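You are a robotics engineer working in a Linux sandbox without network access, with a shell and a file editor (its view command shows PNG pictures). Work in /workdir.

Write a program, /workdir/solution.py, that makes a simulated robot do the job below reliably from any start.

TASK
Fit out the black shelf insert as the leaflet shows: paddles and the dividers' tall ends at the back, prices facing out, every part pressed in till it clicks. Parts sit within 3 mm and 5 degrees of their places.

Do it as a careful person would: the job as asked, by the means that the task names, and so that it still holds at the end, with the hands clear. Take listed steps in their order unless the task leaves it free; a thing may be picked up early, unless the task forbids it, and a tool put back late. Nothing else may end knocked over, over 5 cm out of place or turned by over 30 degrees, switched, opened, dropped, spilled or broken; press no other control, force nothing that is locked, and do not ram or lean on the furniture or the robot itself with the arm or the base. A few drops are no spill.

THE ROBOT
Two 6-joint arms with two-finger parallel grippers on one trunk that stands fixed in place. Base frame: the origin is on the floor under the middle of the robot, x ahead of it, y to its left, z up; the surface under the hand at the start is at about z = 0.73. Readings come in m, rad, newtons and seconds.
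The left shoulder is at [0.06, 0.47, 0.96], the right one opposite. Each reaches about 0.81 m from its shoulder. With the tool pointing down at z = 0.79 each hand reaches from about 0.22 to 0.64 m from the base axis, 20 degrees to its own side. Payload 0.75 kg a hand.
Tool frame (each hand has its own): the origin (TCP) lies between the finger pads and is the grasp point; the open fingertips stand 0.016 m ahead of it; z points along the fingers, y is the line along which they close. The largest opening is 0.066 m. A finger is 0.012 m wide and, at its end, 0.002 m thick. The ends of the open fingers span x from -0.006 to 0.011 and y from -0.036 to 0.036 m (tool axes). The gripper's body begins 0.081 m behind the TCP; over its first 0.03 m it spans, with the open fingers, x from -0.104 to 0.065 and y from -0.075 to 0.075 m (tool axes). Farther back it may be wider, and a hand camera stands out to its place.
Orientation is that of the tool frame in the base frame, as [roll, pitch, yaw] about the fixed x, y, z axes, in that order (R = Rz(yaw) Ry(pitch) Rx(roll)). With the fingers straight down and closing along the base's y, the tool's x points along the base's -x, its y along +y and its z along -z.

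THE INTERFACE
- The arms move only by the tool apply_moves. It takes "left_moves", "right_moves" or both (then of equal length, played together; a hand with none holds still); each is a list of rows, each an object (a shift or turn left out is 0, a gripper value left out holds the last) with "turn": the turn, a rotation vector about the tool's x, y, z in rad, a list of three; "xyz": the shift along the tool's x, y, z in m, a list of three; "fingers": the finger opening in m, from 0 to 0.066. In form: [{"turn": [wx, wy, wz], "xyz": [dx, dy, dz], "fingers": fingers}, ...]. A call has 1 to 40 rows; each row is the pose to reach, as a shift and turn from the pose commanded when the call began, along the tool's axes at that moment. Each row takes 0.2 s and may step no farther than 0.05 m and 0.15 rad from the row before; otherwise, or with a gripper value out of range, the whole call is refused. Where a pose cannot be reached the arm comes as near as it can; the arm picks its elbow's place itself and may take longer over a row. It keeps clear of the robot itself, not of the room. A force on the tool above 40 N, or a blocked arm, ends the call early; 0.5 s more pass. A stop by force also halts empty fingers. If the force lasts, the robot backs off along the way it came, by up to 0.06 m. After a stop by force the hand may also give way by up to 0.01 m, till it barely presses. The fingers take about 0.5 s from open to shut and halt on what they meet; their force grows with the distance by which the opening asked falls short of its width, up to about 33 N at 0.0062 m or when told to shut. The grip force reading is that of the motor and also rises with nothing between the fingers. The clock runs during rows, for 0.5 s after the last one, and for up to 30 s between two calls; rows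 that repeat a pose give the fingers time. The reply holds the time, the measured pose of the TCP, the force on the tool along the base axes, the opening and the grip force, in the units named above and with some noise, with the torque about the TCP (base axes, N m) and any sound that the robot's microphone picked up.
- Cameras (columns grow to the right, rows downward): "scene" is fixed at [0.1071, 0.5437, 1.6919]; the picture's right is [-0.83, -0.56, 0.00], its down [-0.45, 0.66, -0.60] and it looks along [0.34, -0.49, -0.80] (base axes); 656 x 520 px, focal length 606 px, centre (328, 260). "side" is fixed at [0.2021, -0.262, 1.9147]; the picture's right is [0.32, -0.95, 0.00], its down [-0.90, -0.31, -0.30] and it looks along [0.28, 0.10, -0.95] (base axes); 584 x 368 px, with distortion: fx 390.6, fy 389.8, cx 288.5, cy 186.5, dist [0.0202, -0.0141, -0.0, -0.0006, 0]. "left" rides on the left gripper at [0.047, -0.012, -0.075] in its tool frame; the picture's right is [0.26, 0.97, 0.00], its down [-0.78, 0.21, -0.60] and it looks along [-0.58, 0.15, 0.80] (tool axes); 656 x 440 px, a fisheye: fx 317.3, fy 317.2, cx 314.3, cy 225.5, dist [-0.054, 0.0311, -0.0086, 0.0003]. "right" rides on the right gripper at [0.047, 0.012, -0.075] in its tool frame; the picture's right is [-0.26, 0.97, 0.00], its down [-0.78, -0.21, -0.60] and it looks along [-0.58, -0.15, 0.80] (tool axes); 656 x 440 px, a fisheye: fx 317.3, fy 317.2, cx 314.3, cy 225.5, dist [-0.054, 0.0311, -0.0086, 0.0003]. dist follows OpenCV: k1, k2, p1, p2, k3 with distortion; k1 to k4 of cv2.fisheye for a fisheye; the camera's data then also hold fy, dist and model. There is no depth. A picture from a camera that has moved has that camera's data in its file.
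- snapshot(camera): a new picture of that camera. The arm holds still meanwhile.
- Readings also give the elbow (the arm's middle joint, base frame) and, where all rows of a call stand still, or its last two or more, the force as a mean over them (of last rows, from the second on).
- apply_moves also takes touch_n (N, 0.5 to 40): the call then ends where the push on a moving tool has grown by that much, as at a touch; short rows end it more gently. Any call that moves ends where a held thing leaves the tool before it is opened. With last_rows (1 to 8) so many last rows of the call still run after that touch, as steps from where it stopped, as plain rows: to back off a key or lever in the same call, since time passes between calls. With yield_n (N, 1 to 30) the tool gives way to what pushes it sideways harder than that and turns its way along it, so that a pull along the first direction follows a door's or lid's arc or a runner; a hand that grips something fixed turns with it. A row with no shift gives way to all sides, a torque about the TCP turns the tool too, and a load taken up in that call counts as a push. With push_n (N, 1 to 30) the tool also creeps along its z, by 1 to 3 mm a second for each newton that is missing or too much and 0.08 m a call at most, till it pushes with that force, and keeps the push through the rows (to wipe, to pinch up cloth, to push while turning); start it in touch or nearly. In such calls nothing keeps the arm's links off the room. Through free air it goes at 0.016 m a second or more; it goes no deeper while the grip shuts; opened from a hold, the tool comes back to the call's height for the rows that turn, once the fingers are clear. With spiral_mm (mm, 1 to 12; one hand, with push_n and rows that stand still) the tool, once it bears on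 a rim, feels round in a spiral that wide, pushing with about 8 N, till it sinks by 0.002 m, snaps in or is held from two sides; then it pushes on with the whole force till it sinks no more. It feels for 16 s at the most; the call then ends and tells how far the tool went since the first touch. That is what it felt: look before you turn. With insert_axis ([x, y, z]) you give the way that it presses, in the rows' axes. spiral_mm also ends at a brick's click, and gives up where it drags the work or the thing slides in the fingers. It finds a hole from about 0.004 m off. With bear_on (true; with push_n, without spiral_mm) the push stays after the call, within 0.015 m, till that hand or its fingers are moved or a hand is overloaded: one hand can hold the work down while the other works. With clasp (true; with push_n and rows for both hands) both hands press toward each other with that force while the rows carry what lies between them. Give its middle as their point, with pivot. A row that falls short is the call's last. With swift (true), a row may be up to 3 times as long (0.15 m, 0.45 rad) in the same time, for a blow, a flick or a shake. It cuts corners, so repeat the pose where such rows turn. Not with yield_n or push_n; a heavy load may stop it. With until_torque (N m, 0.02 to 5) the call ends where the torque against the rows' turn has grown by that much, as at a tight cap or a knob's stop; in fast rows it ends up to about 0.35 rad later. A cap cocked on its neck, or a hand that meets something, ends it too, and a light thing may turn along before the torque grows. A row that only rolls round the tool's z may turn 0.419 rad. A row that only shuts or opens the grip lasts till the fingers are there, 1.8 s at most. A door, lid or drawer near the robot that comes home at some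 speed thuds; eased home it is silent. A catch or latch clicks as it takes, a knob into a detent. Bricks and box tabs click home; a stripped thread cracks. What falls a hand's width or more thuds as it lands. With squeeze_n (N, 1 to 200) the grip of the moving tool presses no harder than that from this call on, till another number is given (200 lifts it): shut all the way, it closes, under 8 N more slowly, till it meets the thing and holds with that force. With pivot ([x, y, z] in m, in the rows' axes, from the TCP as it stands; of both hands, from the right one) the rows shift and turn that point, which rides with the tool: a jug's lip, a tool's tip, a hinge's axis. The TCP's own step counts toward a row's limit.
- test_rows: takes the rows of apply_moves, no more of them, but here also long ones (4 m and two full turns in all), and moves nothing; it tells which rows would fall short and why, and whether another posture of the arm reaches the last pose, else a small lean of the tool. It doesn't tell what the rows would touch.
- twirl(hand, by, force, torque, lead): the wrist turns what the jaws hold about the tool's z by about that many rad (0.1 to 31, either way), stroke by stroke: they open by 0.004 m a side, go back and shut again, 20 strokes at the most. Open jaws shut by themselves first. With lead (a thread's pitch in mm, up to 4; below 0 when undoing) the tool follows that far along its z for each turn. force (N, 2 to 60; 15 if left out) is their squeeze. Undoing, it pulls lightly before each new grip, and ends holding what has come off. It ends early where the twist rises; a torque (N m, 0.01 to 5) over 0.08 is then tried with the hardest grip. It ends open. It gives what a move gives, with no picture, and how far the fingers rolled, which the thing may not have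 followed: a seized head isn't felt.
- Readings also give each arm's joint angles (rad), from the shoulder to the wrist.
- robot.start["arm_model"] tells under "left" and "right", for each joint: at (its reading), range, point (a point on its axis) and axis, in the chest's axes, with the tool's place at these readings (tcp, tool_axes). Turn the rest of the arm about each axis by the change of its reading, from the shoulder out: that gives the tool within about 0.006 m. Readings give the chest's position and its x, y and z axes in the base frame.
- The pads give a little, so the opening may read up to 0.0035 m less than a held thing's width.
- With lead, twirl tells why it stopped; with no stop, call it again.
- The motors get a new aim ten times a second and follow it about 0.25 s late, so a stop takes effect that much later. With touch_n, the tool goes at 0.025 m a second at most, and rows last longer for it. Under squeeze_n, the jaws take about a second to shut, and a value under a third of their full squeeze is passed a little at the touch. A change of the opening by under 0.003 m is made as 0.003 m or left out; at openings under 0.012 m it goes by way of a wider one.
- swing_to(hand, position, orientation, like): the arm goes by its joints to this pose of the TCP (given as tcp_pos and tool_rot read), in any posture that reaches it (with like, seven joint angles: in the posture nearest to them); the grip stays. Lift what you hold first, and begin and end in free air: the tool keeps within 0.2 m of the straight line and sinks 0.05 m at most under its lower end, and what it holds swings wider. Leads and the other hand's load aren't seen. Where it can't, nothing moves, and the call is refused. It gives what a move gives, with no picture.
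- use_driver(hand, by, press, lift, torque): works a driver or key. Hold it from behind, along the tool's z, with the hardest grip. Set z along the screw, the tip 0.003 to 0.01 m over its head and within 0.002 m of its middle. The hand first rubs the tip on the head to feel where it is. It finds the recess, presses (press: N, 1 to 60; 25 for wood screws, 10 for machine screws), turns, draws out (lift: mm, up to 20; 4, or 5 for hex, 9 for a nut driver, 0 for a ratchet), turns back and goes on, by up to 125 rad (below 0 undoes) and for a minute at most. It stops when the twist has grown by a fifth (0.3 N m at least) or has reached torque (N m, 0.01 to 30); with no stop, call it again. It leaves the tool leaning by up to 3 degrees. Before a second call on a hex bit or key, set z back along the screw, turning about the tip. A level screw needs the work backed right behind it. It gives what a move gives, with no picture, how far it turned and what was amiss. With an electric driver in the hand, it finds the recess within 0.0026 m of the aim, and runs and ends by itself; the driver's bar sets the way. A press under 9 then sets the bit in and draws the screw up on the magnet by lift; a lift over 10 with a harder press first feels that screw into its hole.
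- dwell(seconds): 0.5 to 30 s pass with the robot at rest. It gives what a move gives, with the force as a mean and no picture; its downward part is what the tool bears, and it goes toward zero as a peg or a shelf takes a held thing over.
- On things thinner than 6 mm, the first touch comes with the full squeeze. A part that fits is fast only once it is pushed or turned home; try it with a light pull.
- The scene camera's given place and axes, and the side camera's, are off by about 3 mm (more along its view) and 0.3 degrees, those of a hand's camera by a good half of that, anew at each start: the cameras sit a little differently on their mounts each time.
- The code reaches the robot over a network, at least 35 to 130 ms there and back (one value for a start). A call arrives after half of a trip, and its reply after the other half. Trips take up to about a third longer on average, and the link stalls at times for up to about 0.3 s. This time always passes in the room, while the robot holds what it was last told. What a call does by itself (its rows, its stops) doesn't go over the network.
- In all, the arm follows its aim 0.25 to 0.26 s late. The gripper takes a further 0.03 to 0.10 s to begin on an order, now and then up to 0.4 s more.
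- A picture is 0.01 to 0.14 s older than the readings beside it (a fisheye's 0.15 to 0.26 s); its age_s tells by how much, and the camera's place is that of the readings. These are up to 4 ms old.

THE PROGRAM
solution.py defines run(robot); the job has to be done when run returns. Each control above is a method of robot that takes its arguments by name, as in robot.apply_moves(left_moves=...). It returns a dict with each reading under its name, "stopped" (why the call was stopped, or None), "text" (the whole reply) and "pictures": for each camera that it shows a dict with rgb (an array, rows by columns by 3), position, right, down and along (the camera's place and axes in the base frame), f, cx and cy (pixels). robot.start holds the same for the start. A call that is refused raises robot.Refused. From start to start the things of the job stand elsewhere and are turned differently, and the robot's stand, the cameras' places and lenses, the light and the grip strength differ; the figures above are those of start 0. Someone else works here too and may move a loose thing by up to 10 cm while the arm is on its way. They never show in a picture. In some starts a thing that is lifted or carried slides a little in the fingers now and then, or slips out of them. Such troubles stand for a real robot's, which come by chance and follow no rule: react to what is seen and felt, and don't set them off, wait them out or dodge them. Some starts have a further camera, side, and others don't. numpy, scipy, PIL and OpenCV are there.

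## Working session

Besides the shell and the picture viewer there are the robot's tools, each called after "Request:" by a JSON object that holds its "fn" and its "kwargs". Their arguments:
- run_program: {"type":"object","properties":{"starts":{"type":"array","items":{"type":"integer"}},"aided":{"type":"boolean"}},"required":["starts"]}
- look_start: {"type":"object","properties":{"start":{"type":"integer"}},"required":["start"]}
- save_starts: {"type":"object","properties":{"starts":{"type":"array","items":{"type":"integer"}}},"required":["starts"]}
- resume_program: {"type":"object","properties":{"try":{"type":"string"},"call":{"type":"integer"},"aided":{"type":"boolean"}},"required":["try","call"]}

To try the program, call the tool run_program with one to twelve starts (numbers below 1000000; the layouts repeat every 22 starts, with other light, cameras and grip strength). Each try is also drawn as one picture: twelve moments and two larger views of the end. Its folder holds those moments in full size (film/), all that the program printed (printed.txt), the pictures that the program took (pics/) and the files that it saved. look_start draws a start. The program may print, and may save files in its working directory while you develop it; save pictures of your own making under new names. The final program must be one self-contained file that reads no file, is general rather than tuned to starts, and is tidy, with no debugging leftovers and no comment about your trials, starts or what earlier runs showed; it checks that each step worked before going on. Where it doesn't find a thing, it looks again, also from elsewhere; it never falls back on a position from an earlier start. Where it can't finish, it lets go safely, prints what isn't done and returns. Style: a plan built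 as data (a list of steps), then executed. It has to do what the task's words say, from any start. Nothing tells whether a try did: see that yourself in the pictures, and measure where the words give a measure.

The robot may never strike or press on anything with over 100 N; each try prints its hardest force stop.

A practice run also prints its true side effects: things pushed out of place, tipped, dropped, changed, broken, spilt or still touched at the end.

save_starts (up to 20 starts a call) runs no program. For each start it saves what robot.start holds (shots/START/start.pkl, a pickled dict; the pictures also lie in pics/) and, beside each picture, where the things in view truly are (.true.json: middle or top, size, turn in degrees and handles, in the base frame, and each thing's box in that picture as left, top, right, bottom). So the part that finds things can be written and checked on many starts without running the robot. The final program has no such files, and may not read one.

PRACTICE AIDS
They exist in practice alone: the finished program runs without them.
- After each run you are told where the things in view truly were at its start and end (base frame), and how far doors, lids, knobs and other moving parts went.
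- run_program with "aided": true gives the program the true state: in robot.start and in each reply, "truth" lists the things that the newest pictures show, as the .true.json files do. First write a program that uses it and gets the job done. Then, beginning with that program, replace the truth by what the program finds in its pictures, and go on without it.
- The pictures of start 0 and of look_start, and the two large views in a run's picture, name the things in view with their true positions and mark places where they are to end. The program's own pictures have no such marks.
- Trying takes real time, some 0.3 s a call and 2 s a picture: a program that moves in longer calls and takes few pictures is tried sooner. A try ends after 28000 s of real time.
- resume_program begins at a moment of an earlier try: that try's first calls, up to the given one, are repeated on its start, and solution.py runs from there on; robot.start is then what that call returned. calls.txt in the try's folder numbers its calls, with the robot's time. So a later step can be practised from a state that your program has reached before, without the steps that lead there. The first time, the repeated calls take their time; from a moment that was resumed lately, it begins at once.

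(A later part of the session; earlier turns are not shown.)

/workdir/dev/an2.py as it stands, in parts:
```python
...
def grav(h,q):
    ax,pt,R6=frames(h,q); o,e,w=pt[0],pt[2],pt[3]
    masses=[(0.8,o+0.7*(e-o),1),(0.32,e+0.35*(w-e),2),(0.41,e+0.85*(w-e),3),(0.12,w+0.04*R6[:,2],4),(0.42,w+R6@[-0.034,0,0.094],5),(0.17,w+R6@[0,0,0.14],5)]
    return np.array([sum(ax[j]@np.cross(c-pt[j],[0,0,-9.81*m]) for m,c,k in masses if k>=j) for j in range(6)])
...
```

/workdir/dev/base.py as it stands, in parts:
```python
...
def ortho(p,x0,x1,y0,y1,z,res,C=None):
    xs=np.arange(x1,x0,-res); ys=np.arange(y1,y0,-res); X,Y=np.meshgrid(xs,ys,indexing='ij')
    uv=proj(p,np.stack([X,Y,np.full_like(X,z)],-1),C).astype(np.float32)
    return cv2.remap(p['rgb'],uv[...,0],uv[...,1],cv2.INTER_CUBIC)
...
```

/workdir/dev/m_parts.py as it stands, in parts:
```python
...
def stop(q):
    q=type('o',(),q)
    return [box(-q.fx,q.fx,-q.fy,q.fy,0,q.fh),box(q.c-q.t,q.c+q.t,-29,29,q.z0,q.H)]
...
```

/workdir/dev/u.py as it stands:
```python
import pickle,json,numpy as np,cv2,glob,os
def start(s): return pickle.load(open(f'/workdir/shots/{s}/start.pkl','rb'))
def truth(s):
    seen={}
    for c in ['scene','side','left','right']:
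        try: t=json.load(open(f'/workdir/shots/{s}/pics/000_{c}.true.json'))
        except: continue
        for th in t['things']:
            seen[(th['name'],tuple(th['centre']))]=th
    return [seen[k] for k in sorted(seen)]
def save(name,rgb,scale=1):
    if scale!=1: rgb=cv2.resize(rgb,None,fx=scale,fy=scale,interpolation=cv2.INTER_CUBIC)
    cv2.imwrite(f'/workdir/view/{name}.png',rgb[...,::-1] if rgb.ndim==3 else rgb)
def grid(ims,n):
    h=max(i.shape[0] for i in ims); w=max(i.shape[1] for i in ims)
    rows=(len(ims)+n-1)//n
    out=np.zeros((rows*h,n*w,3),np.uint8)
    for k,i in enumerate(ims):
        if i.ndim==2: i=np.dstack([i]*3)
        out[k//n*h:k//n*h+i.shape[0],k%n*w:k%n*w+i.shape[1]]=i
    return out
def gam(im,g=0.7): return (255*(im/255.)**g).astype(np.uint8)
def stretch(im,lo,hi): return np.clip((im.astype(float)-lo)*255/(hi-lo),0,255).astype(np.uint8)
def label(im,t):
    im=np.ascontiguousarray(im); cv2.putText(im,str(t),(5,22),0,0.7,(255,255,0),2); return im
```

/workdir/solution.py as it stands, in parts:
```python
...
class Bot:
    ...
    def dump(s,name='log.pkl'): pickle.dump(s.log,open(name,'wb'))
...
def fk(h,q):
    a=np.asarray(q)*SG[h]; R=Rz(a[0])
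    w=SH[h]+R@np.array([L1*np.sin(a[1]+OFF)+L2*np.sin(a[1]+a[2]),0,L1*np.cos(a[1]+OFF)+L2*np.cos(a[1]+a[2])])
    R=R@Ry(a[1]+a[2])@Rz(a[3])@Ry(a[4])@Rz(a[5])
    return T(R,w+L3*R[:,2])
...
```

View /workdir/start0/pics/000_scene.png

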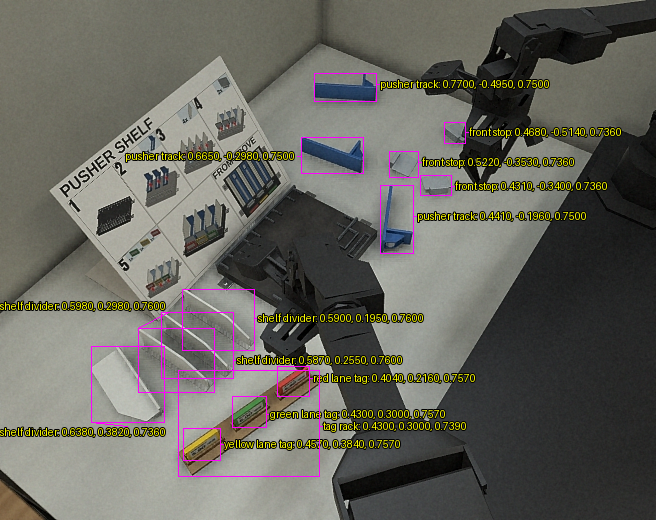

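View /workdir/start0/pics/000_side.png

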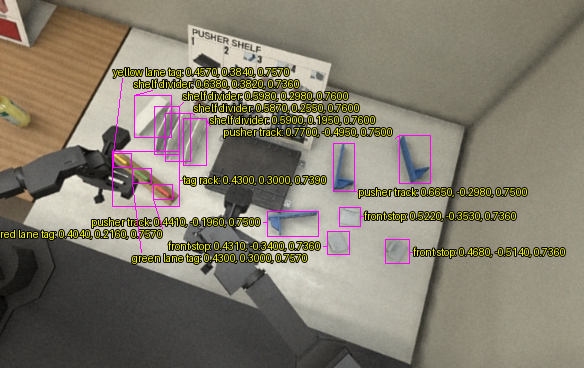

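```bash
cd /workdir/dev; python3 -c "
from u import *
for s in range(22):
    o=[]
    for t in truth(s):
        n={'pusher track':'T','shelf divider':'D','front stop':'S','tag rack':'R'}.get(t['name'])
        if n: o.append('%s(%d,%d,%d y%d t%d)'%(n,*[round(1000*v) for v in t['centre']],t['yaw'],t['tilt']))
    print(s,' '.join(o))
"; which gcc cc g++; python3 -c "import numba" ; nproc
```

```text
0 S(431,-340,736 y42 t99) S(468,-514,736 y-18 t99) S(522,-353,736 y-83 t99) T(441,-196,750 y-155 t91) T(665,-298,750 y-83 t91) T(770,-495,750 y-61 t91) D(587,255,760 y-92 t0) D(590,195,760 y-90 t0) D(598,298,760 y-89 t0) D(638,382,736 y74 t98) R(430,300,739 y-107 t0)
1 S(423,39,736 y90 t99) S(430,-291,736 y-66 t99) S(637,-423,736 y55 t99) T(377,-449,750 y169 t91) T(539,-216,759 y-88 t0) T(562,-338,750 y-88 t91) D(553,307,760 y-99 t0) D(590,250,760 y-90 t0) D(612,441,736 y-151 t98) D(640,167,738 y-119 t94) R(435,268,739 y-92 t0)
2 S(418,-293,736 y172 t99) S(512,-368,736 y17 t99) S(668,-180,737 y161 t93) T(514,-507,750 y58 t91) T(609,-269,759 y-106 t0) T(759,-437,750 y96 t91) D(583,323,760 y-96 t0) D(619,157,760 y-91 t0) D(628,266,760 y-92 t0) D(661,425,736 y-62 t98) R(428,320,739 y-83 t0)
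3 S(404,-169,736 y-32 t99) S(410,-346,736 y138 t99) S(451,-461,736 y69 t99) T(552,-305,750 y-83 t91) T(573,-222,759 y-86 t0) T(727,-332,750 y73 t91) D(584,249,760 y-86 t0) D(608,196,760 y-92 t0) D(621,461,736 y15 t98) D(627,328,760 y-88 t0) R(428,316,739 y-101 t0)
4 S(550,-194,756 y110 t0) S(569,-405,736 y-37 t99) S(626,-232,736 y-147 t99) T(421,-274,750 y175 t91) T(570,-522,750 y-79 t91) T(716,-377,750 y-19 t91) D(578,256,760 y-98 t0) D(582,157,736 y-73 t98) D(590,305,760 y-90 t0) D(617,439,736 y146 t98) R(444,290,739 y-91 t0)
5 S(388,-368,736 y-14 t99) S(423,-204,736 y-172 t99) S(502,-395,736 y-140 t99) T(438,-493,750 y-89 t91) T(624,-220,750 y129 t91) T(658,-475,750 y-44 t91) D(544,439,736 y-88 t98) D(575,156,760 y-89 t0) D(643,334,736 y89 t98) D(663,249,736 y-87 t98) R(439,261,739 y-93 t0)
6 S(391,-523,736 y2 t99) S(428,-151,736 y-61 t99) S(697,-355,736 y121 t99) T(409,-302,750 y122 t91) T(567,-316,750 y113 t91) T(594,-221,750 y-133 t91) D(590,250,760 y-90 t0) D(591,293,760 y-86 t0) D(592,385,736 y-87 t98) D(605,194,736 y-84 t98) R(433,265,739 y-107 t0)
7 S(441,-355,736 y-7 t99) S(443,-503,736 y-88 t99) S(582,-451,736 y-159 t99) T(389,-195,750 y-140 t91) T(585,-271,750 y-127 t91) T(589,-378,759 y-86 t0) D(580,178,760 y-106 t0) D(608,294,760 y-95 t0) D(612,244,760 y-88 t0) D(613,419,736 y42 t98) R(414,194,739 y-98 t0)
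8 S(577,-503,736 y165 t99) S(716,-444,736 y72 t99) S(730,-324,736 y-66 t99) T(312,-477,750 y-24 t91) T(377,-271,750 y145 t91) T(541,-255,750 y160 t91) D(558,178,736 y100 t98) D(570,450,736 y171 t98) D(610,304,760 y-99 t0) D(621,248,760 y-91 t0) R(413,250,739 y-99 t0)
9 S(442,-438,736 y-51 t99) S(543,-206,736 y-138 t99) S(687,-171,736 y113 t99) T(523,-316,750 y94 t91) T(680,-412,750 y85 t91) T(737,-305,750 y100 t91) D(584,259,760 y-93 t0) D(605,171,736 y113 t98) D(613,308,760 y-83 t0) D(643,412,736 y-98 t98) R(426,310,739 y-71 t0)
10 S(404,42,736 y-67 t99) S(465,-474,736 y-100 t99) S(740,-359,736 y97 t99) T(436,-274,750 y170 t91) T(570,-231,750 y-119 t91) T(577,-509,750 y159 t91) D(580,184,760 y-80 t0) D(603,238,760 y-91 t0) D(620,471,736 y135 t98) D(706,313,736 y98 t98) R(451,276,739 y-90 t0)
11 S(379,-456,736 y37 t99) S(538,-296,736 y-59 t99) S(643,-324,736 y-153 t99) T(379,-290,750 y-64 t91) T(390,-129,750 y152 t91) T(632,-503,750 y64 t91) D(509,227,736 y-15 t98) D(610,452,736 y24 t98) D(632,313,736 y95 t98) D(680,249,760 y95 t0) R(409,317,739 y-94 t0)
12 S(443,-368,736 y-149 t99) S(533,-388,736 y-172 t99) S(753,-397,736 y59 t99) T(364,-167,750 y-131 t91) T(567,-222,759 y-90 t0) T(592,-307,759 y-97 t0) D(538,440,736 y93 t98) D(586,150,738 y-130 t98) D(590,250,760 y-90 t0) D(602,306,736 y-92 t98) R(427,245,739 y-91 t0)
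13 S(338,-142,736 y-23 t99) S(406,3,736 y131 t99) S(521,-388,736 y-19 t99) T(355,-442,750 y88 t91) T(629,-230,750 y89 t91) T(633,-405,750 y-167 t91) D(537,343,760 y-94 t0) D(555,180,760 y-81 t0) D(562,472,736 y48 t98) D(681,247,736 y-77 t98) R(412,189,739 y-86 t0)
14 S(445,-234,736 y167 t99) S(488,-544,736 y-13 t99) S(646,-440,736 y149 t99) T(439,-366,750 y147 t91) T(576,-222,759 y-90 t0) T(612,-327,759 y-85 t0) D(590,250,760 y-90 t0) D(596,433,736 y8 t98) D(607,170,760 y-110 t0) D(627,298,736 y88 t98) R(459,335,739 y-91 t0)
15 S(416,-340,736 y-166 t99) S(469,-501,736 y-49 t99) S(657,-500,736 y105 t99) T(568,-231,759 y-93 t0) T(651,-306,759 y-85 t0) T(698,-400,759 y-98 t0) D(570,255,760 y-99 t0) D(590,305,760 y-90 t0) D(609,182,760 y105 t0) D(681,426,736 y109 t98) R(402,208,739 y-89 t0)
16 S(479,-377,736 y91 t99) S(549,-201,738 y11 t91) S(631,-530,736 y-79 t99) T(378,-121,750 y46 t91) T(605,-250,759 y-90 t0) T(670,-309,750 y86 t91) D(579,238,760 y-87 t0) D(613,388,736 y-64 t98) D(625,149,740 y-108 t91) D(668,299,760 y-89 t0) R(445,294,739 y-95 t0)
17 S(423,-72,736 y128 t99) S(435,-382,736 y-121 t99) S(554,-241,736 y-93 t99) T(370,-238,750 y134 t91) T(633,-433,750 y-51 t91) T(692,-239,750 y-44 t91) D(491,467,736 y2 t98) D(551,311,760 y-89 t0) D(568,163,736 y93 t98) D(620,239,736 y75 t98) R(389,173,739 y-114 t0)
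18 S(438,-71,756 y83 t0) S(485,-344,736 y28 t99) S(579,-490,736 y-81 t99) T(388,-194,750 y39 t91) T(554,-227,750 y-112 t91) T(719,-340,750 y-103 t91) D(565,248,760 y-90 t0) D(567,315,736 y96 t98) D(613,196,760 y-81 t0) D(615,449,736 y151 t98) R(398,178,739 y-103 t0)
19 S(396,-366,736 y-33 t99) S(549,-500,736 y170 t99) S(715,-297,736 y140 t99) T(347,-129,750 y77 t91) T(560,-269,759 y-91 t0) T(700,-441,750 y140 t91) D(544,312,760 y-92 t0) D(577,450,736 y45 t98) D(622,151,760 y-89 t0) D(624,239,736 y-95 t98) R(400,303,739 y-94 t0)
20 S(408,-389,736 y22 t99) S(628,-197,737 y-157 t93) S(713,-489,736 y136 t99) T(363,-516,750 y-130 t91) T(420,-246,750 y-150 t91) T(521,-434,750 y-23 t91) D(585,157,760 y-88 t0) D(604,215,760 y-103 t0) D(632,313,760 y-69 t0) D(651,471,736 y-51 t98) R(410,256,739 y-97 t0)
21 S(324,-461,736 y54 t99) S(452,-175,736 y-64 t99) S(559,-345,736 y-116 t99) T(519,-464,750 y124 t91) T(588,-243,759 y-85 t0) T(691,-477,750 y-114 t91) D(573,436,736 y-4 t98) D(593,266,760 y-89 t0) D(604,177,736 y127 t98) D(736,374,736 y146 t98) R(440,315,739 y-94 t0)
2which: no gcc in (/usr/local/sbin:/usr/local/bin:/usr/sbin:/usr/bin:/sbin:/bin)
which: no cc in (/usr/local/sbin:/usr/local/bin:/usr/sbin:/usr/bin:/sbin:/bin)
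which: no g++ in (/usr/local/sbin:/usr/local/bin:/usr/sbin:/usr/bin:/sbin:/bin)
Traceback (most recent call last):
  File "<string>", line 1, in <module>
    import numba
ModuleNotFoundError: No module named 'numba'
```

```bash
cd /workdir/dev; python3 -c "
from u import *
ims=[label(cv2.resize(start(s)['pictures']['side']['rgb'],None,fx=0.85,fy=0.85,interpolation=cv2.INTER_AREA),s) for s in range(12)]
save('a',grid(ims,3))"
```

```text
(no output)
```

View /workdir/view/a.png

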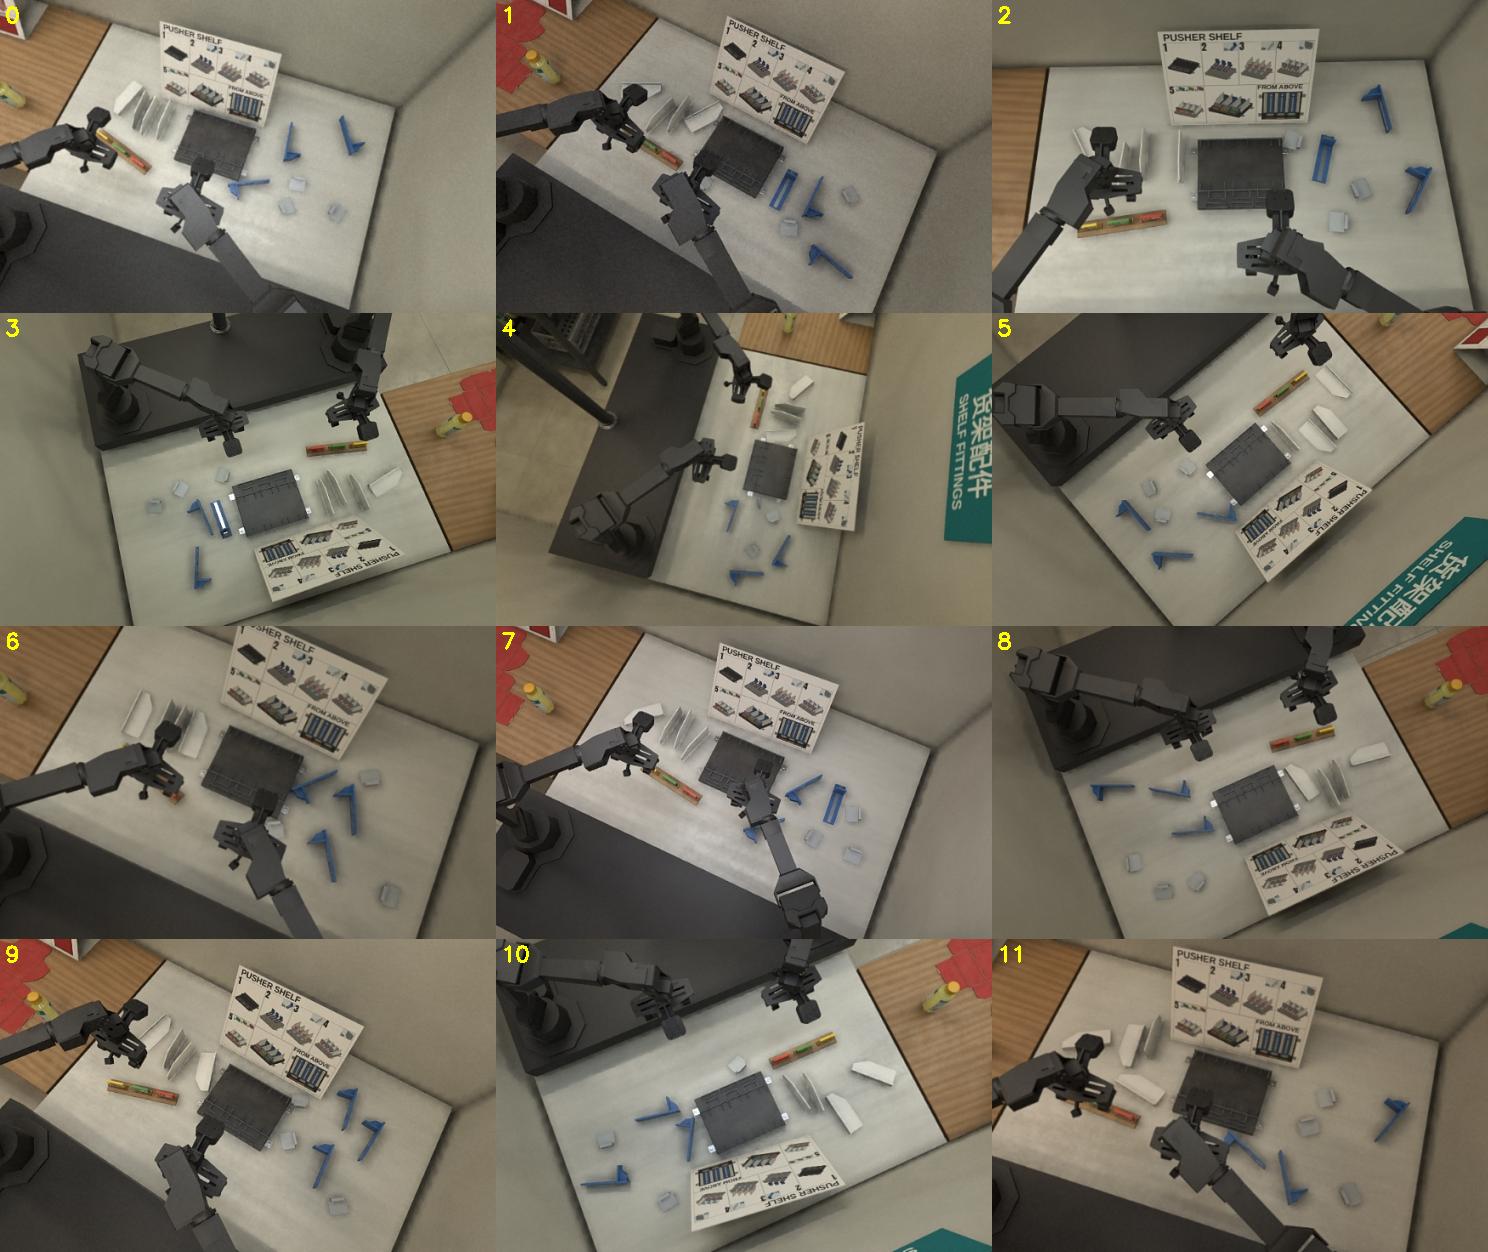

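```bash
cd /workdir/dev; python3 -c "
from u import *
from base import *
ims=[]
for s,c in ((2,'side'),(3,'side'),(4,'side'),(8,'side')):
    p=start(s)['pictures'][c]
    im=gam(ortho(p,-0.2,1.0,-0.8,0.9,0.73,0.0023),0.7)
    for x in np.arange(-0.2,1.0,0.1): r=int((1.0-x)/0.0023); im[min(r,len(im)-1),::8]=(255,0,0); cv2.putText(im,'%.1f'%x,(0,r),0,0.4,(255,255,0))
    for y in np.arange(-0.8,0.9,0.1): r=int((0.9-y)/0.0023); im[::8,min(r,im.shape[1]-1)]=(255,0,0); cv2.putText(im,'%.1f'%y,(r,12),0,0.4,(255,255,0))
    ims.append(im)
save('a',grid(ims,2))"
```

```text
(no output)
```

View /workdir/view/a.png

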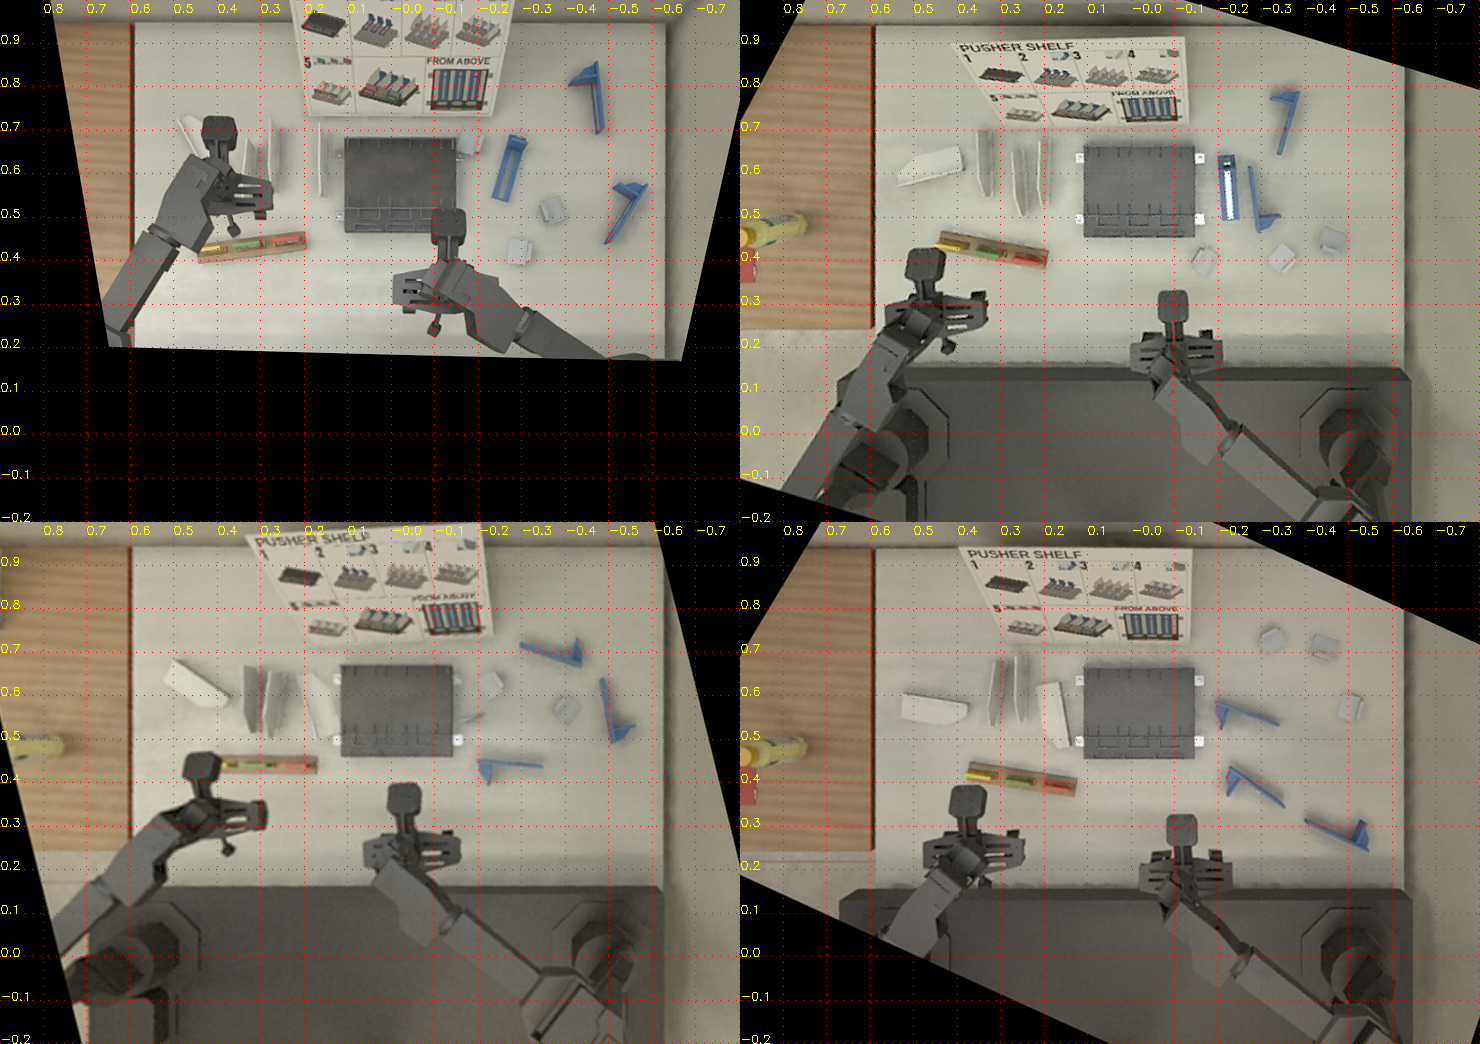

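```bash
mkdir -p /workdir/dev/src; cd /workdir/dev
cat > src/a_core.py <<'EOF'
"""Fits out the shelf insert with tracks, dividers, front stops and lane tags, as the leaflet shows.

The arms calibrate themselves on the insert, the parts are found by matching their edges in the
hand cameras' pictures, and a planner chooses the grips and regrips that bring each to its seat.
Lengths are in m and angles in rad, except in the shape tables, which are in mm.
"""
import functools
import itertools
from collections import namedtuple

import cv2
import numpy as np
from scipy.optimize import least_squares
from scipy.spatial import ConvexHull
from scipy.spatial.transform import Rotation

MM = 0.001
DEG = np.pi / 180
X, Y, Z = range(3)
UP = np.array([0.0, 0.0, 1.0])


class Setback(Exception):
    """A step did not work as planned; it may be tried again after a new look."""


# ---------------------------------------------------------------- poses
# All of these also take stacks of poses.

def rot(axis, angle):
    angle = np.asarray(angle, float)
    i, j = (axis + 1) % 3, (axis + 2) % 3
    out = np.zeros(angle.shape + (3, 3))
    out[..., axis, axis] = 1
    out[..., i, i] = out[..., j, j] = np.cos(angle)
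    out[..., j, i] = np.sin(angle)
    out[..., i, j] = -np.sin(angle)
    return out


def pose(rotation=np.eye(3), position=(0, 0, 0)):
    rotation, position = np.asarray(rotation, float), np.asarray(position, float)
    out = np.zeros(np.broadcast_shapes(rotation.shape[:-2], position.shape[:-1]) + (4, 4))
    out[..., :3, :3], out[..., :3, 3], out[..., 3, 3] = rotation, position, 1
    return out


def shift(position):
    return pose(position=position)


def inverse(frame):
    back = np.swapaxes(frame[..., :3, :3], -1, -2)
    return pose(back, -(back @ frame[..., :3, 3:])[..., 0])


def moved(frame, points):
    points = np.asarray(points, float)
    origin = frame[..., :3, 3] if points.ndim == 1 else frame[..., None, :3, 3]
    return points @ np.swapaxes(frame[..., :3, :3], -1, -2) + origin


def from_twist(twist):
    """The pose for a rotation vector followed by a shift."""
    twist = np.asarray(twist, float)
    return pose(Rotation.from_rotvec(twist[..., :3]).as_matrix(), twist[..., 3:])


def to_twist(frame):
    return np.concatenate([Rotation.from_matrix(frame[..., :3, :3]).as_rotvec(), frame[..., :3, 3]], -1)


def length(vectors):
    return np.linalg.norm(vectors, axis=-1)


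def unit(vectors):
    return vectors / (length(vectors)[..., None] + 1e-12)


def apart(first, second):
    """The distance and the angle between two poses."""
    twist = to_twist(inverse(first) @ second)
    return length(twist[..., 3:]), length(twist[..., :3])


# ---------------------------------------------------------------- kinematics
# Joints: waist, shoulder, elbow, forearm roll, wrist bend, tool roll. The wrist is only ever bent
# one way, so that each pose has one posture and no path crosses the wrist's singularity.

UPPER_ARM, FOREARM, HAND_LENGTH, ELBOW_SET = 0.30594, 0.3, 0.1997, 0.1974
JOINT_LOW = np.array([-1.9, -1.2, 0.52, -2.9, 0.28, -2.9])
JOINT_HIGH = np.array([1.9, 1.12, 2.9, 2.9, 2.08, 2.9])


def links(q):
    """Frames of upper arm, forearm and tool, seen from the shoulder; z runs along each."""
    q = np.asarray(q, float)
    waist = rot(Z, q[..., 0])
    upper = waist @ rot(Y, q[..., 1] + ELBOW_SET)
    fore = waist @ rot(Y, q[..., 1] + q[..., 2]) @ rot(Z, q[..., 3])
    tool = fore @ rot(Y, q[..., 4]) @ rot(Z, q[..., 5])
    elbow = UPPER_ARM * upper[..., Z]
    return pose(upper), pose(fore, elbow), pose(tool, elbow + FOREARM * fore[..., Z] + HAND_LENGTH * tool[..., Z])


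def posture(tool):
    """The joint angles for a tool pose seen from the shoulder; NaN where it is out of reach."""
    wrist = tool[..., :3, 3] - HAND_LENGTH * tool[..., :3, Z]
    with np.errstate(invalid='ignore'):
        bend = np.arccos(((wrist ** 2).sum(-1) - UPPER_ARM ** 2 - FOREARM ** 2) / (2 * UPPER_ARM * FOREARM))
    waist = np.arctan2(wrist[..., Y], wrist[..., X])
    lean = (np.arctan2(length(wrist[..., :2]), wrist[..., Z])
            - np.arctan2(FOREARM * np.sin(bend), UPPER_ARM + FOREARM * np.cos(bend)))
    rest = rot(Y, -lean - bend) @ rot(Z, -waist) @ tool[..., :3, :3]
    return np.stack([waist, lean - ELBOW_SET, bend + ELBOW_SET, np.arctan2(rest[..., 1, 2], rest[..., 0, 2]),
                     np.arccos(np.clip(rest[..., 2, 2], -1, 1)), np.arctan2(rest[..., 2, 1], -rest[..., 2, 0])], -1)


def joint_room(q):
    """How far the nearest joint is from the end of its usable range; negative beyond it."""
    return np.nan_to_num(np.minimum(q - JOINT_LOW, JOINT_HIGH - q).min(-1), nan=-1.0)


def joint_lines(q):
    """The direction of each joint's axis and a point on it."""
    upper, fore, tool = links(q)
    wrist = moved(fore, [0, 0, FOREARM])
    axes = [UP, upper[:3, Y], upper[:3, Y], fore[:3, Z], fore[:3, Y], tool[:3, Z]]
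    return np.array(axes), np.array([np.zeros(3), np.zeros(3), fore[:3, 3], wrist, wrist, wrist])


def joint_torques(q, point, force):
    axes, points = joint_lines(q)
    return (axes * np.cross(point - points, force)).sum(1)


def weight_torques(q):
    upper, fore, tool = links(q)
    masses = [(0.8, moved(upper, [0, 0, 0.214]), 2), (0.73, moved(fore, [0, 0, 0.189]), 4),
              (0.71, moved(tool, [-0.02, 0, -0.104]), 6)]
    return sum(joint_torques(q, centre, -9.81 * mass * UP) * (np.arange(6) < carriers)
               for mass, centre, carriers in masses)
EOF
cat > src/c_arm.py <<'EOF'
# ---------------------------------------------------------------- arm control

SHOULDER = np.array([0.06, 0.47, 0.96])
OPEN = 0.066
STIFFNESS = np.array([43.0, 265.0, 227.0, 78.0, 37.0, 10.4])
JOINT_TOLERANCE = np.array([0.7, 1.2, 1.6, 3.0, 3.0, 5.0]) * 1e-3


class Lag:
    """How far a joint rests from its aim, by sag and friction; it is learnt while the arm moves."""

    START = np.array([[0, 0, -2.5, 0], [0, 3.5, -7, -1.8], [0, 2.5, -5, -0.6],
                      [0, 13, -2.5, 0], [0, 8, -4, 0], [0, 0, -2, 0]]) * 1e-3
    DOUBT = np.array([[1, 0, 2, 0], [3, 1, 4, 0.8], [2, 1, 3, 1], [1, 5, 2, 2], [1, 8, 2, 2], [1, 10, 2, 2]]) * 1e-3
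    SCATTER = 2e-3

    def __init__(self):
        self.weights = self.START.copy()
        self.spread = np.array([np.diag(doubt ** 2) for doubt in self.DOUBT])

    @staticmethod
    def terms(q, way):
        load = weight_torques(q)
        return np.stack([np.ones(6), load, way, way * np.abs(load)], 1)

    def __call__(self, q, way):
        return (self.weights * self.terms(q, way)).sum(1)

    def learn(self, q, way, seen, joints):
        terms, miss = self.terms(q, way), seen - self(q, way)
        for j in np.nonzero(joints)[0]:
            reach = self.spread[j] @ terms[j]
            gain = reach / (terms[j] @ reach + self.SCATTER ** 2 + miss[j] ** 2 / 4)
            self.weights[j] += gain * miss[j]
            self.spread[j] -= np.outer(gain, reach)


class Arm:
    """One arm. Its postures q are true joint angles: the readings plus the calibrated offsets."""

    def __init__(self, robot, name):
        self.robot, self.name = robot, name
        self.side = 1 if name == 'left' else -1
        self.shoulder = shift(SHOULDER * [1, self.side, 1])
        self.base, self.offset, self.mount = self.shoulder, np.zeros(6), np.eye(4)
        self.lag = Lag()
        self.held = None
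        self.sounds = []
        self.take(robot.start)
        self.aim, self.way = self.reading.copy(), np.zeros(6)

    def take(self, reply):
        rotation = Rotation.from_euler('xyz', reply[self.name + '_tool_rot']).as_matrix()
        self.read_tool = pose(rotation, reply[self.name + '_tcp_pos'])
        self.reading = posture(inverse(self.shoulder) @ self.read_tool)
        self.gap = reply[self.name + '_finger_gap']
        self.force = np.array(reply[self.name + '_ft_force'])
        self.reply = reply

    @property
    def q(self):
        return self.reading + self.offset

    def tool(self, q=None):
        return self.base @ links(self.q if q is None else q)[2]

    def solve(self, tool):
        return posture(inverse(self.base) @ tool)

    def send(self, aims, speed, fingers=None):
        """Plays a line through these joint aims as rows."""
        aims = [self.aim] + list(aims)
        rows = []
        for start, end in zip(aims, aims[1:]):
            tools = links(np.linspace(start, end, 9))[2]
            distance, angle = apart(tools[:-1], tools[1:])
            need = max(8 * distance.max() / min(0.2 * speed, 0.045), 8 * angle.max() / min(speed, 0.135),
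                       np.abs(end - start).max() / min(speed, 0.135))
            rows += list(np.linspace(start, end, int(need) + 2)[1:])
        while rows:
            twists = to_twist(inverse(links(self.aim)[2]) @ links(np.array(rows[:40]))[2])
            count = int(np.cumprod(length(twists[:, :3]) < 2.8).sum())
            moves = [{'turn': twist[:3].tolist(), 'xyz': twist[3:].tolist()} for twist in twists[:count]]
            if fingers is not None:
                moves[0]['fingers'] = float(fingers)
            reply = self.robot.apply_moves(**{self.name + '_moves': moves})
            self.take(reply)
            if reply['stopped']:
                raise Setback(f'the {self.name} arm was stopped: {reply["stopped"]}')
            self.aim, rows = rows[count - 1], rows[count:]

    def swing(self, q):
        """Goes to a posture by the joints, which also makes the aim known again after a stop."""
        aim = q - self.offset - self.lag(q, np.zeros(6))
        tool = self.shoulder @ links(aim)[2]
        like = np.insert(aim * np.where([1, 0, 0, 1, 0, 1], -self.side, 1), 2, 0)
        self.take(self.robot.swing_to(hand=self.name, position=tool[:3, 3].tolist(), like=like.tolist(),
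                                      orientation=Rotation.from_matrix(tool[:3, :3]).as_euler('xyz').tolist()))
        self.aim, self.way = aim, np.zeros(6)
EOF
cat > mk.py <<'EOF'
import glob,sys,os
os.chdir('/workdir/dev')
parts=[open(f).read().strip('\n') for f in sorted(glob.glob('src/*.py'))]
src='\n\n\n'.join(parts)+'\n'
open('lib.py','w').write(src)
for f in sys.argv[1:]: src+='\n\n'+open(f).read()
open('/workdir/solution.py','w').write(src)
print(len(src.splitlines()),'lines')
EOF
cat > x1.py <<'EOF'
import pickle,time
np.set_printoptions(precision=1,suppress=True,linewidth=200)
DOWN=np.diag([-1.,1,-1])
def run(robot):
    L=Arm(robot,'left'); R=Arm(robot,'right'); log=[]; rng=np.random.default_rng(0)
    def rec(a,tag): log.append((a.name,tag,a.aim.copy(),a.reading.copy(),{k:v for k,v in a.reply.items() if k!='pictures'}))
    for a in(L,R): a.swing(a.solve(pose(DOWN,[0.33,0.4*a.side,0.98]))); rec(a,'swing')
    try:
      for a in(L,R):
        home=a.aim.copy()
        for k in range(5):
            while True:
                G=pose(rot(Z,rng.uniform(-.3,.9)*-a.side)@rot(Y,-rng.uniform(0,.8))@rot(Z,rng.uniform(-2.5,2.5))@DOWN,[rng.uniform(.4,.66),a.side*rng.uniform(.0,.4),rng.uniform(.86,.9)])
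                q=a.solve(G)
                if joint_room(q)>0.1 and (k<2 or q[2]<1.1): break
            a.send([q-a.lag(q,np.zeros(6))],0.2); rec(a,'big')
            for rep in range(2):
                d=rng.choice([-1,1],6) if rep==0 else -d
                a.send([a.aim+d*np.array([.02,.065,.035,.03,.03,.03])],0.05); rec(a,'mid')
                for m in range(3):
                    a.send([a.aim+d*np.array([.001,.002,.002,.003,.003,.003])],0.05); rec(a,'small')
            a.take(robot.dwell(seconds=10)); rec(a,'dwell')
        a.send([home],0.2); rec(a,'big')
    except Setback as e: print(e, a.reply['text'])
    pickle.dump(log,open('log.pkl','wb')); print(R.reply['text']); print(list(R.reply))
EOF
python3 mk.py x1.py; python3 -c "
from lib import *
import an2
q=np.array([.5,.6,1.2,.3,.8,.4]); print(posture(links(q)[2]), weight_torques(q), an2.grav('right',q)); print(an2.fk('right',q)-shift([.06,-.47,.96])@links(q)[2])"
```

```text
271 lines
[0.5 0.6 1.2 0.3 0.8 0.4] [ 0.      8.101   3.8068 -0.0614  0.4294  0.0632] [ 0.      8.1049  3.8098 -0.0613  0.4306  0.0636]
[[ 0. -0. -0. -0.]
 [-0. -0. -0. -0.]
 [-0. -0.  0.  0.]
 [ 0.  0.  0.  0.]]
```

Request:
{"fn": "run_program", "kwargs": {"starts": [4,5]}}

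```text
start 4: the program ran to its end; ended at 258 s after 110 calls; force stops 0; side effects: none; picture: runs/009_start4/film.png
truly, at the start (base frame, m): pusher track middle [0.421, -0.274, 0.75], turned 175.0 degrees; pusher track middle [0.716, -0.377, 0.75], turned -19.0 degrees; pusher track middle [0.57, -0.522, 0.75], turned -79.0 degrees; shelf divider middle [0.582, 0.157, 0.736], turned -73.0 degrees; shelf divider middle [0.578, 0.256, 0.76], turned -98.0 degrees; shelf divider middle [0.59, 0.305, 0.76], turned -90.0 degrees; shelf divider middle [0.617, 0.439, 0.736], turned 146.0 degrees; front stop middle [0.626, -0.232, 0.736], turned -147.0 degrees; front stop middle [0.55, -0.194, 0.756], turned 110.0 degrees; front stop middle [0.569, -0.405, 0.736], turned -37.0 degrees; red lane tag middle [0.443, 0.202, 0.757], turned -91.0 degrees; yellow lane tag middle [0.445, 0.378, 0.757], turned -91.0 degrees; green lane tag middle [0.444, 0.29, 0.757], turned -91.0 degrees; tag rack middle [0.444, 0.29, 0.739], turned -91.0 degrees
truly, at the end (base frame, m): pusher track middle [0.421, -0.274, 0.75], turned 175.0 degrees; pusher track middle [0.716, -0.377, 0.75], turned -19.0 degrees; pusher track middle [0.57, -0.522, 0.75], turned -79.0 degrees; shelf divider middle [0.582, 0.157, 0.736], turned -73.0 degrees; shelf divider middle [0.578, 0.256, 0.76], turned -98.0 degrees; shelf divider middle [0.59, 0.305, 0.76], turned -90.0 degrees; shelf divider middle [0.617, 0.439, 0.736], turned 146.0 degrees; front stop middle [0.626, -0.232, 0.736], turned -147.0 degrees; front stop middle [0.55, -0.194, 0.756], turned 110.0 degrees; front stop middle [0.569, -0.405, 0.736], turned -37.0 degrees; red lane tag middle [0.443, 0.202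, 0.757], turned -91.0 degrees; yellow lane tag middle [0.445, 0.378, 0.757], turned -91.0 degrees; green lane tag middle [0.444, 0.29, 0.757], turned -91.0 degrees; tag rack middle [0.444, 0.29, 0.739], turned -91.0 degrees; gold-capped tea bottle middle [0.485, 0.77, 0.803], turned -102.0 degrees
clock: 258.4
left_tcp_pos: [0.3314, 0.4003, 0.9806]
left_tool_rot: [3.14, 0.009, -3.136]
left_ft_force: [0.7, 0.5, -0.5]
left_torque: [0.02, 0.0, 0.01]
left_finger_gap: 0.0661
left_grasp_force: 0.0
left_joint angles: [0.255, -0.223, 0.0, 2.084, -0.003, 1.276, 0.26]
left_elbow: [0.0521, 0.472, 1.2658]
right_tcp_pos: [0.3341, -0.3983, 0.9778]
right_tool_rot: [-3.136, -0.005, -3.127]
right_ft_force: [11.6, 4.8, 2.0]
right_torque: [-0.15, 0.22, 0.07]
right_finger_gap: 0.0661
right_grasp_force: 0.0
right_joint angles: [0.258, -0.202, 0.0, 2.073, -0.003, 1.279, 0.244]
right_elbow: [0.0579, -0.4711, 1.266]
right joints allow a turn about the tool's z of: [2.793, -3.316]
chest position: [-0.0003, -0.0001, 0.9602]
chest axes: [[1.0, 0.0, 0.0], [0.0, 1.0, 0.0], [0.0, 0.0, 1.0]]
['stopped', 'text', 'clock', 'left_tcp_pos', 'left_tool_rot', 'left_ft_force', 'left_torque', 'left_finger_gap', 'left_grasp_force', 'left_joint angles', 'left_elbow', 'right_tcp_pos', 'right_tool_rot', 'right_ft_force', 'right_torque', 'right_finger_gap', 'right_grasp_force', 'right_joint angles', 'right_elbow', "right joints allow a turn about the tool's z of", 'chest position', 'chest axes', 'pictures']

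start 5: the program ran to its end; ended at 259 s after 110 calls; force stops 0; side effects: none; picture: runs/009_start5/film.png
truly, at the start (base frame, m): pusher track middle [0.624, -0.22, 0.75], turned 129.0 degrees; pusher track middle [0.658, -0.475, 0.75], turned -44.0 degrees; pusher track middle [0.438, -0.493, 0.75], turned -89.0 degrees; shelf divider middle [0.575, 0.156, 0.76], turned -89.0 degrees; shelf divider middle [0.663, 0.249, 0.736], turned -87.0 degrees; shelf divider middle [0.643, 0.334, 0.736], turned 89.0 degrees; shelf divider middle [0.544, 0.439, 0.736], turned -88.0 degrees; front stop middle [0.388, -0.368, 0.736], turned -14.0 degrees; front stop middle [0.502, -0.395, 0.736], turned -140.0 degrees; front stop middle [0.423, -0.204, 0.736], turned -172.0 degrees; red lane tag middle [0.435, 0.173, 0.757], turned -93.0 degrees; yellow lane tag middle [0.443, 0.349, 0.757], turned -93.0 degrees; green lane tag middle [0.439, 0.261, 0.757], turned -93.0 degrees; tag rack middle [0.439, 0.261, 0.739], turned -93.0 degrees
truly, at the end (base frame, m): pusher track middle [0.624, -0.22, 0.75], turned 129.0 degrees; pusher track middle [0.658, -0.475, 0.75], turned -44.0 degrees; pusher track middle [0.438, -0.493, 0.75], turned -89.0 degrees; shelf divider middle [0.575, 0.156, 0.76], turned -89.0 degrees; shelf divider middle [0.663, 0.249, 0.736], turned -87.0 degrees; shelf divider middle [0.643, 0.334, 0.736], turned 89.0 degrees; shelf divider middle [0.544, 0.439, 0.736], turned -88.0 degrees; front stop middle [0.388, -0.368, 0.736], turned -14.0 degrees; front stop middle [0.502, -0.395, 0.736], turned -140.0 degrees; front stop middle [0.423, -0.204, 0.736], turned -172.0 degrees; red lane tag middle [0.435, 0.173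, 0.757], turned -93.0 degrees; yellow lane tag middle [0.443, 0.349, 0.757], turned -93.0 degrees; green lane tag middle [0.439, 0.261, 0.757], turned -93.0 degrees; tag rack middle [0.439, 0.261, 0.739], turned -93.0 degrees; gold bottle cap middle [0.485, 0.77, 0.872], turned -102.0 degrees; gold-capped tea bottle middle [0.485, 0.77, 0.803], turned -102.0 degrees
clock: 258.7
left_tcp_pos: [0.3316, 0.3998, 0.9816]
left_tool_rot: [3.141, 0.007, -3.138]
left_ft_force: [1.2, 0.5, 0.4]
left_torque: [-0.04, -0.01, 0.06]
left_finger_gap: 0.066
left_grasp_force: 0.1
left_joint angles: [0.253, -0.223, 0.0, 2.079, 0.0, 1.279, 0.257]
left_elbow: [0.0519, 0.472, 1.2661]
right_tcp_pos: [0.3332, -0.3994, 0.9785]
right_tool_rot: [-3.135, -0.005, -3.133]
right_ft_force: [10.3, 3.9, 2.2]
right_torque: [-0.19, 0.3, 0.05]
right_finger_gap: 0.066
right_grasp_force: 0.1
right_joint angles: [0.258, -0.206, 0.0, 2.073, -0.005, 1.283, 0.25]
right_elbow: [0.0571, -0.471, 1.2661]
right joints allow a turn about the tool's z of: [2.793, -3.316]
chest position: [0.0003, 0.0, 0.96]
chest axes: [[1.0, 0.0, 0.0], [0.0, 1.0, 0.0], [0.0, 0.0, 1.0]]
['stopped', 'text', 'clock', 'left_tcp_pos', 'left_tool_rot', 'left_ft_force', 'left_torque', 'left_finger_gap', 'left_grasp_force', 'left_joint angles', 'left_elbow', 'right_tcp_pos', 'right_tool_rot', 'right_ft_force', 'right_torque', 'right_finger_gap', 'right_grasp_force', 'right_joint angles', 'right_elbow', "right joints allow a turn about the tool's z of", 'chest position', 'chest axes', 'pictures']
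```

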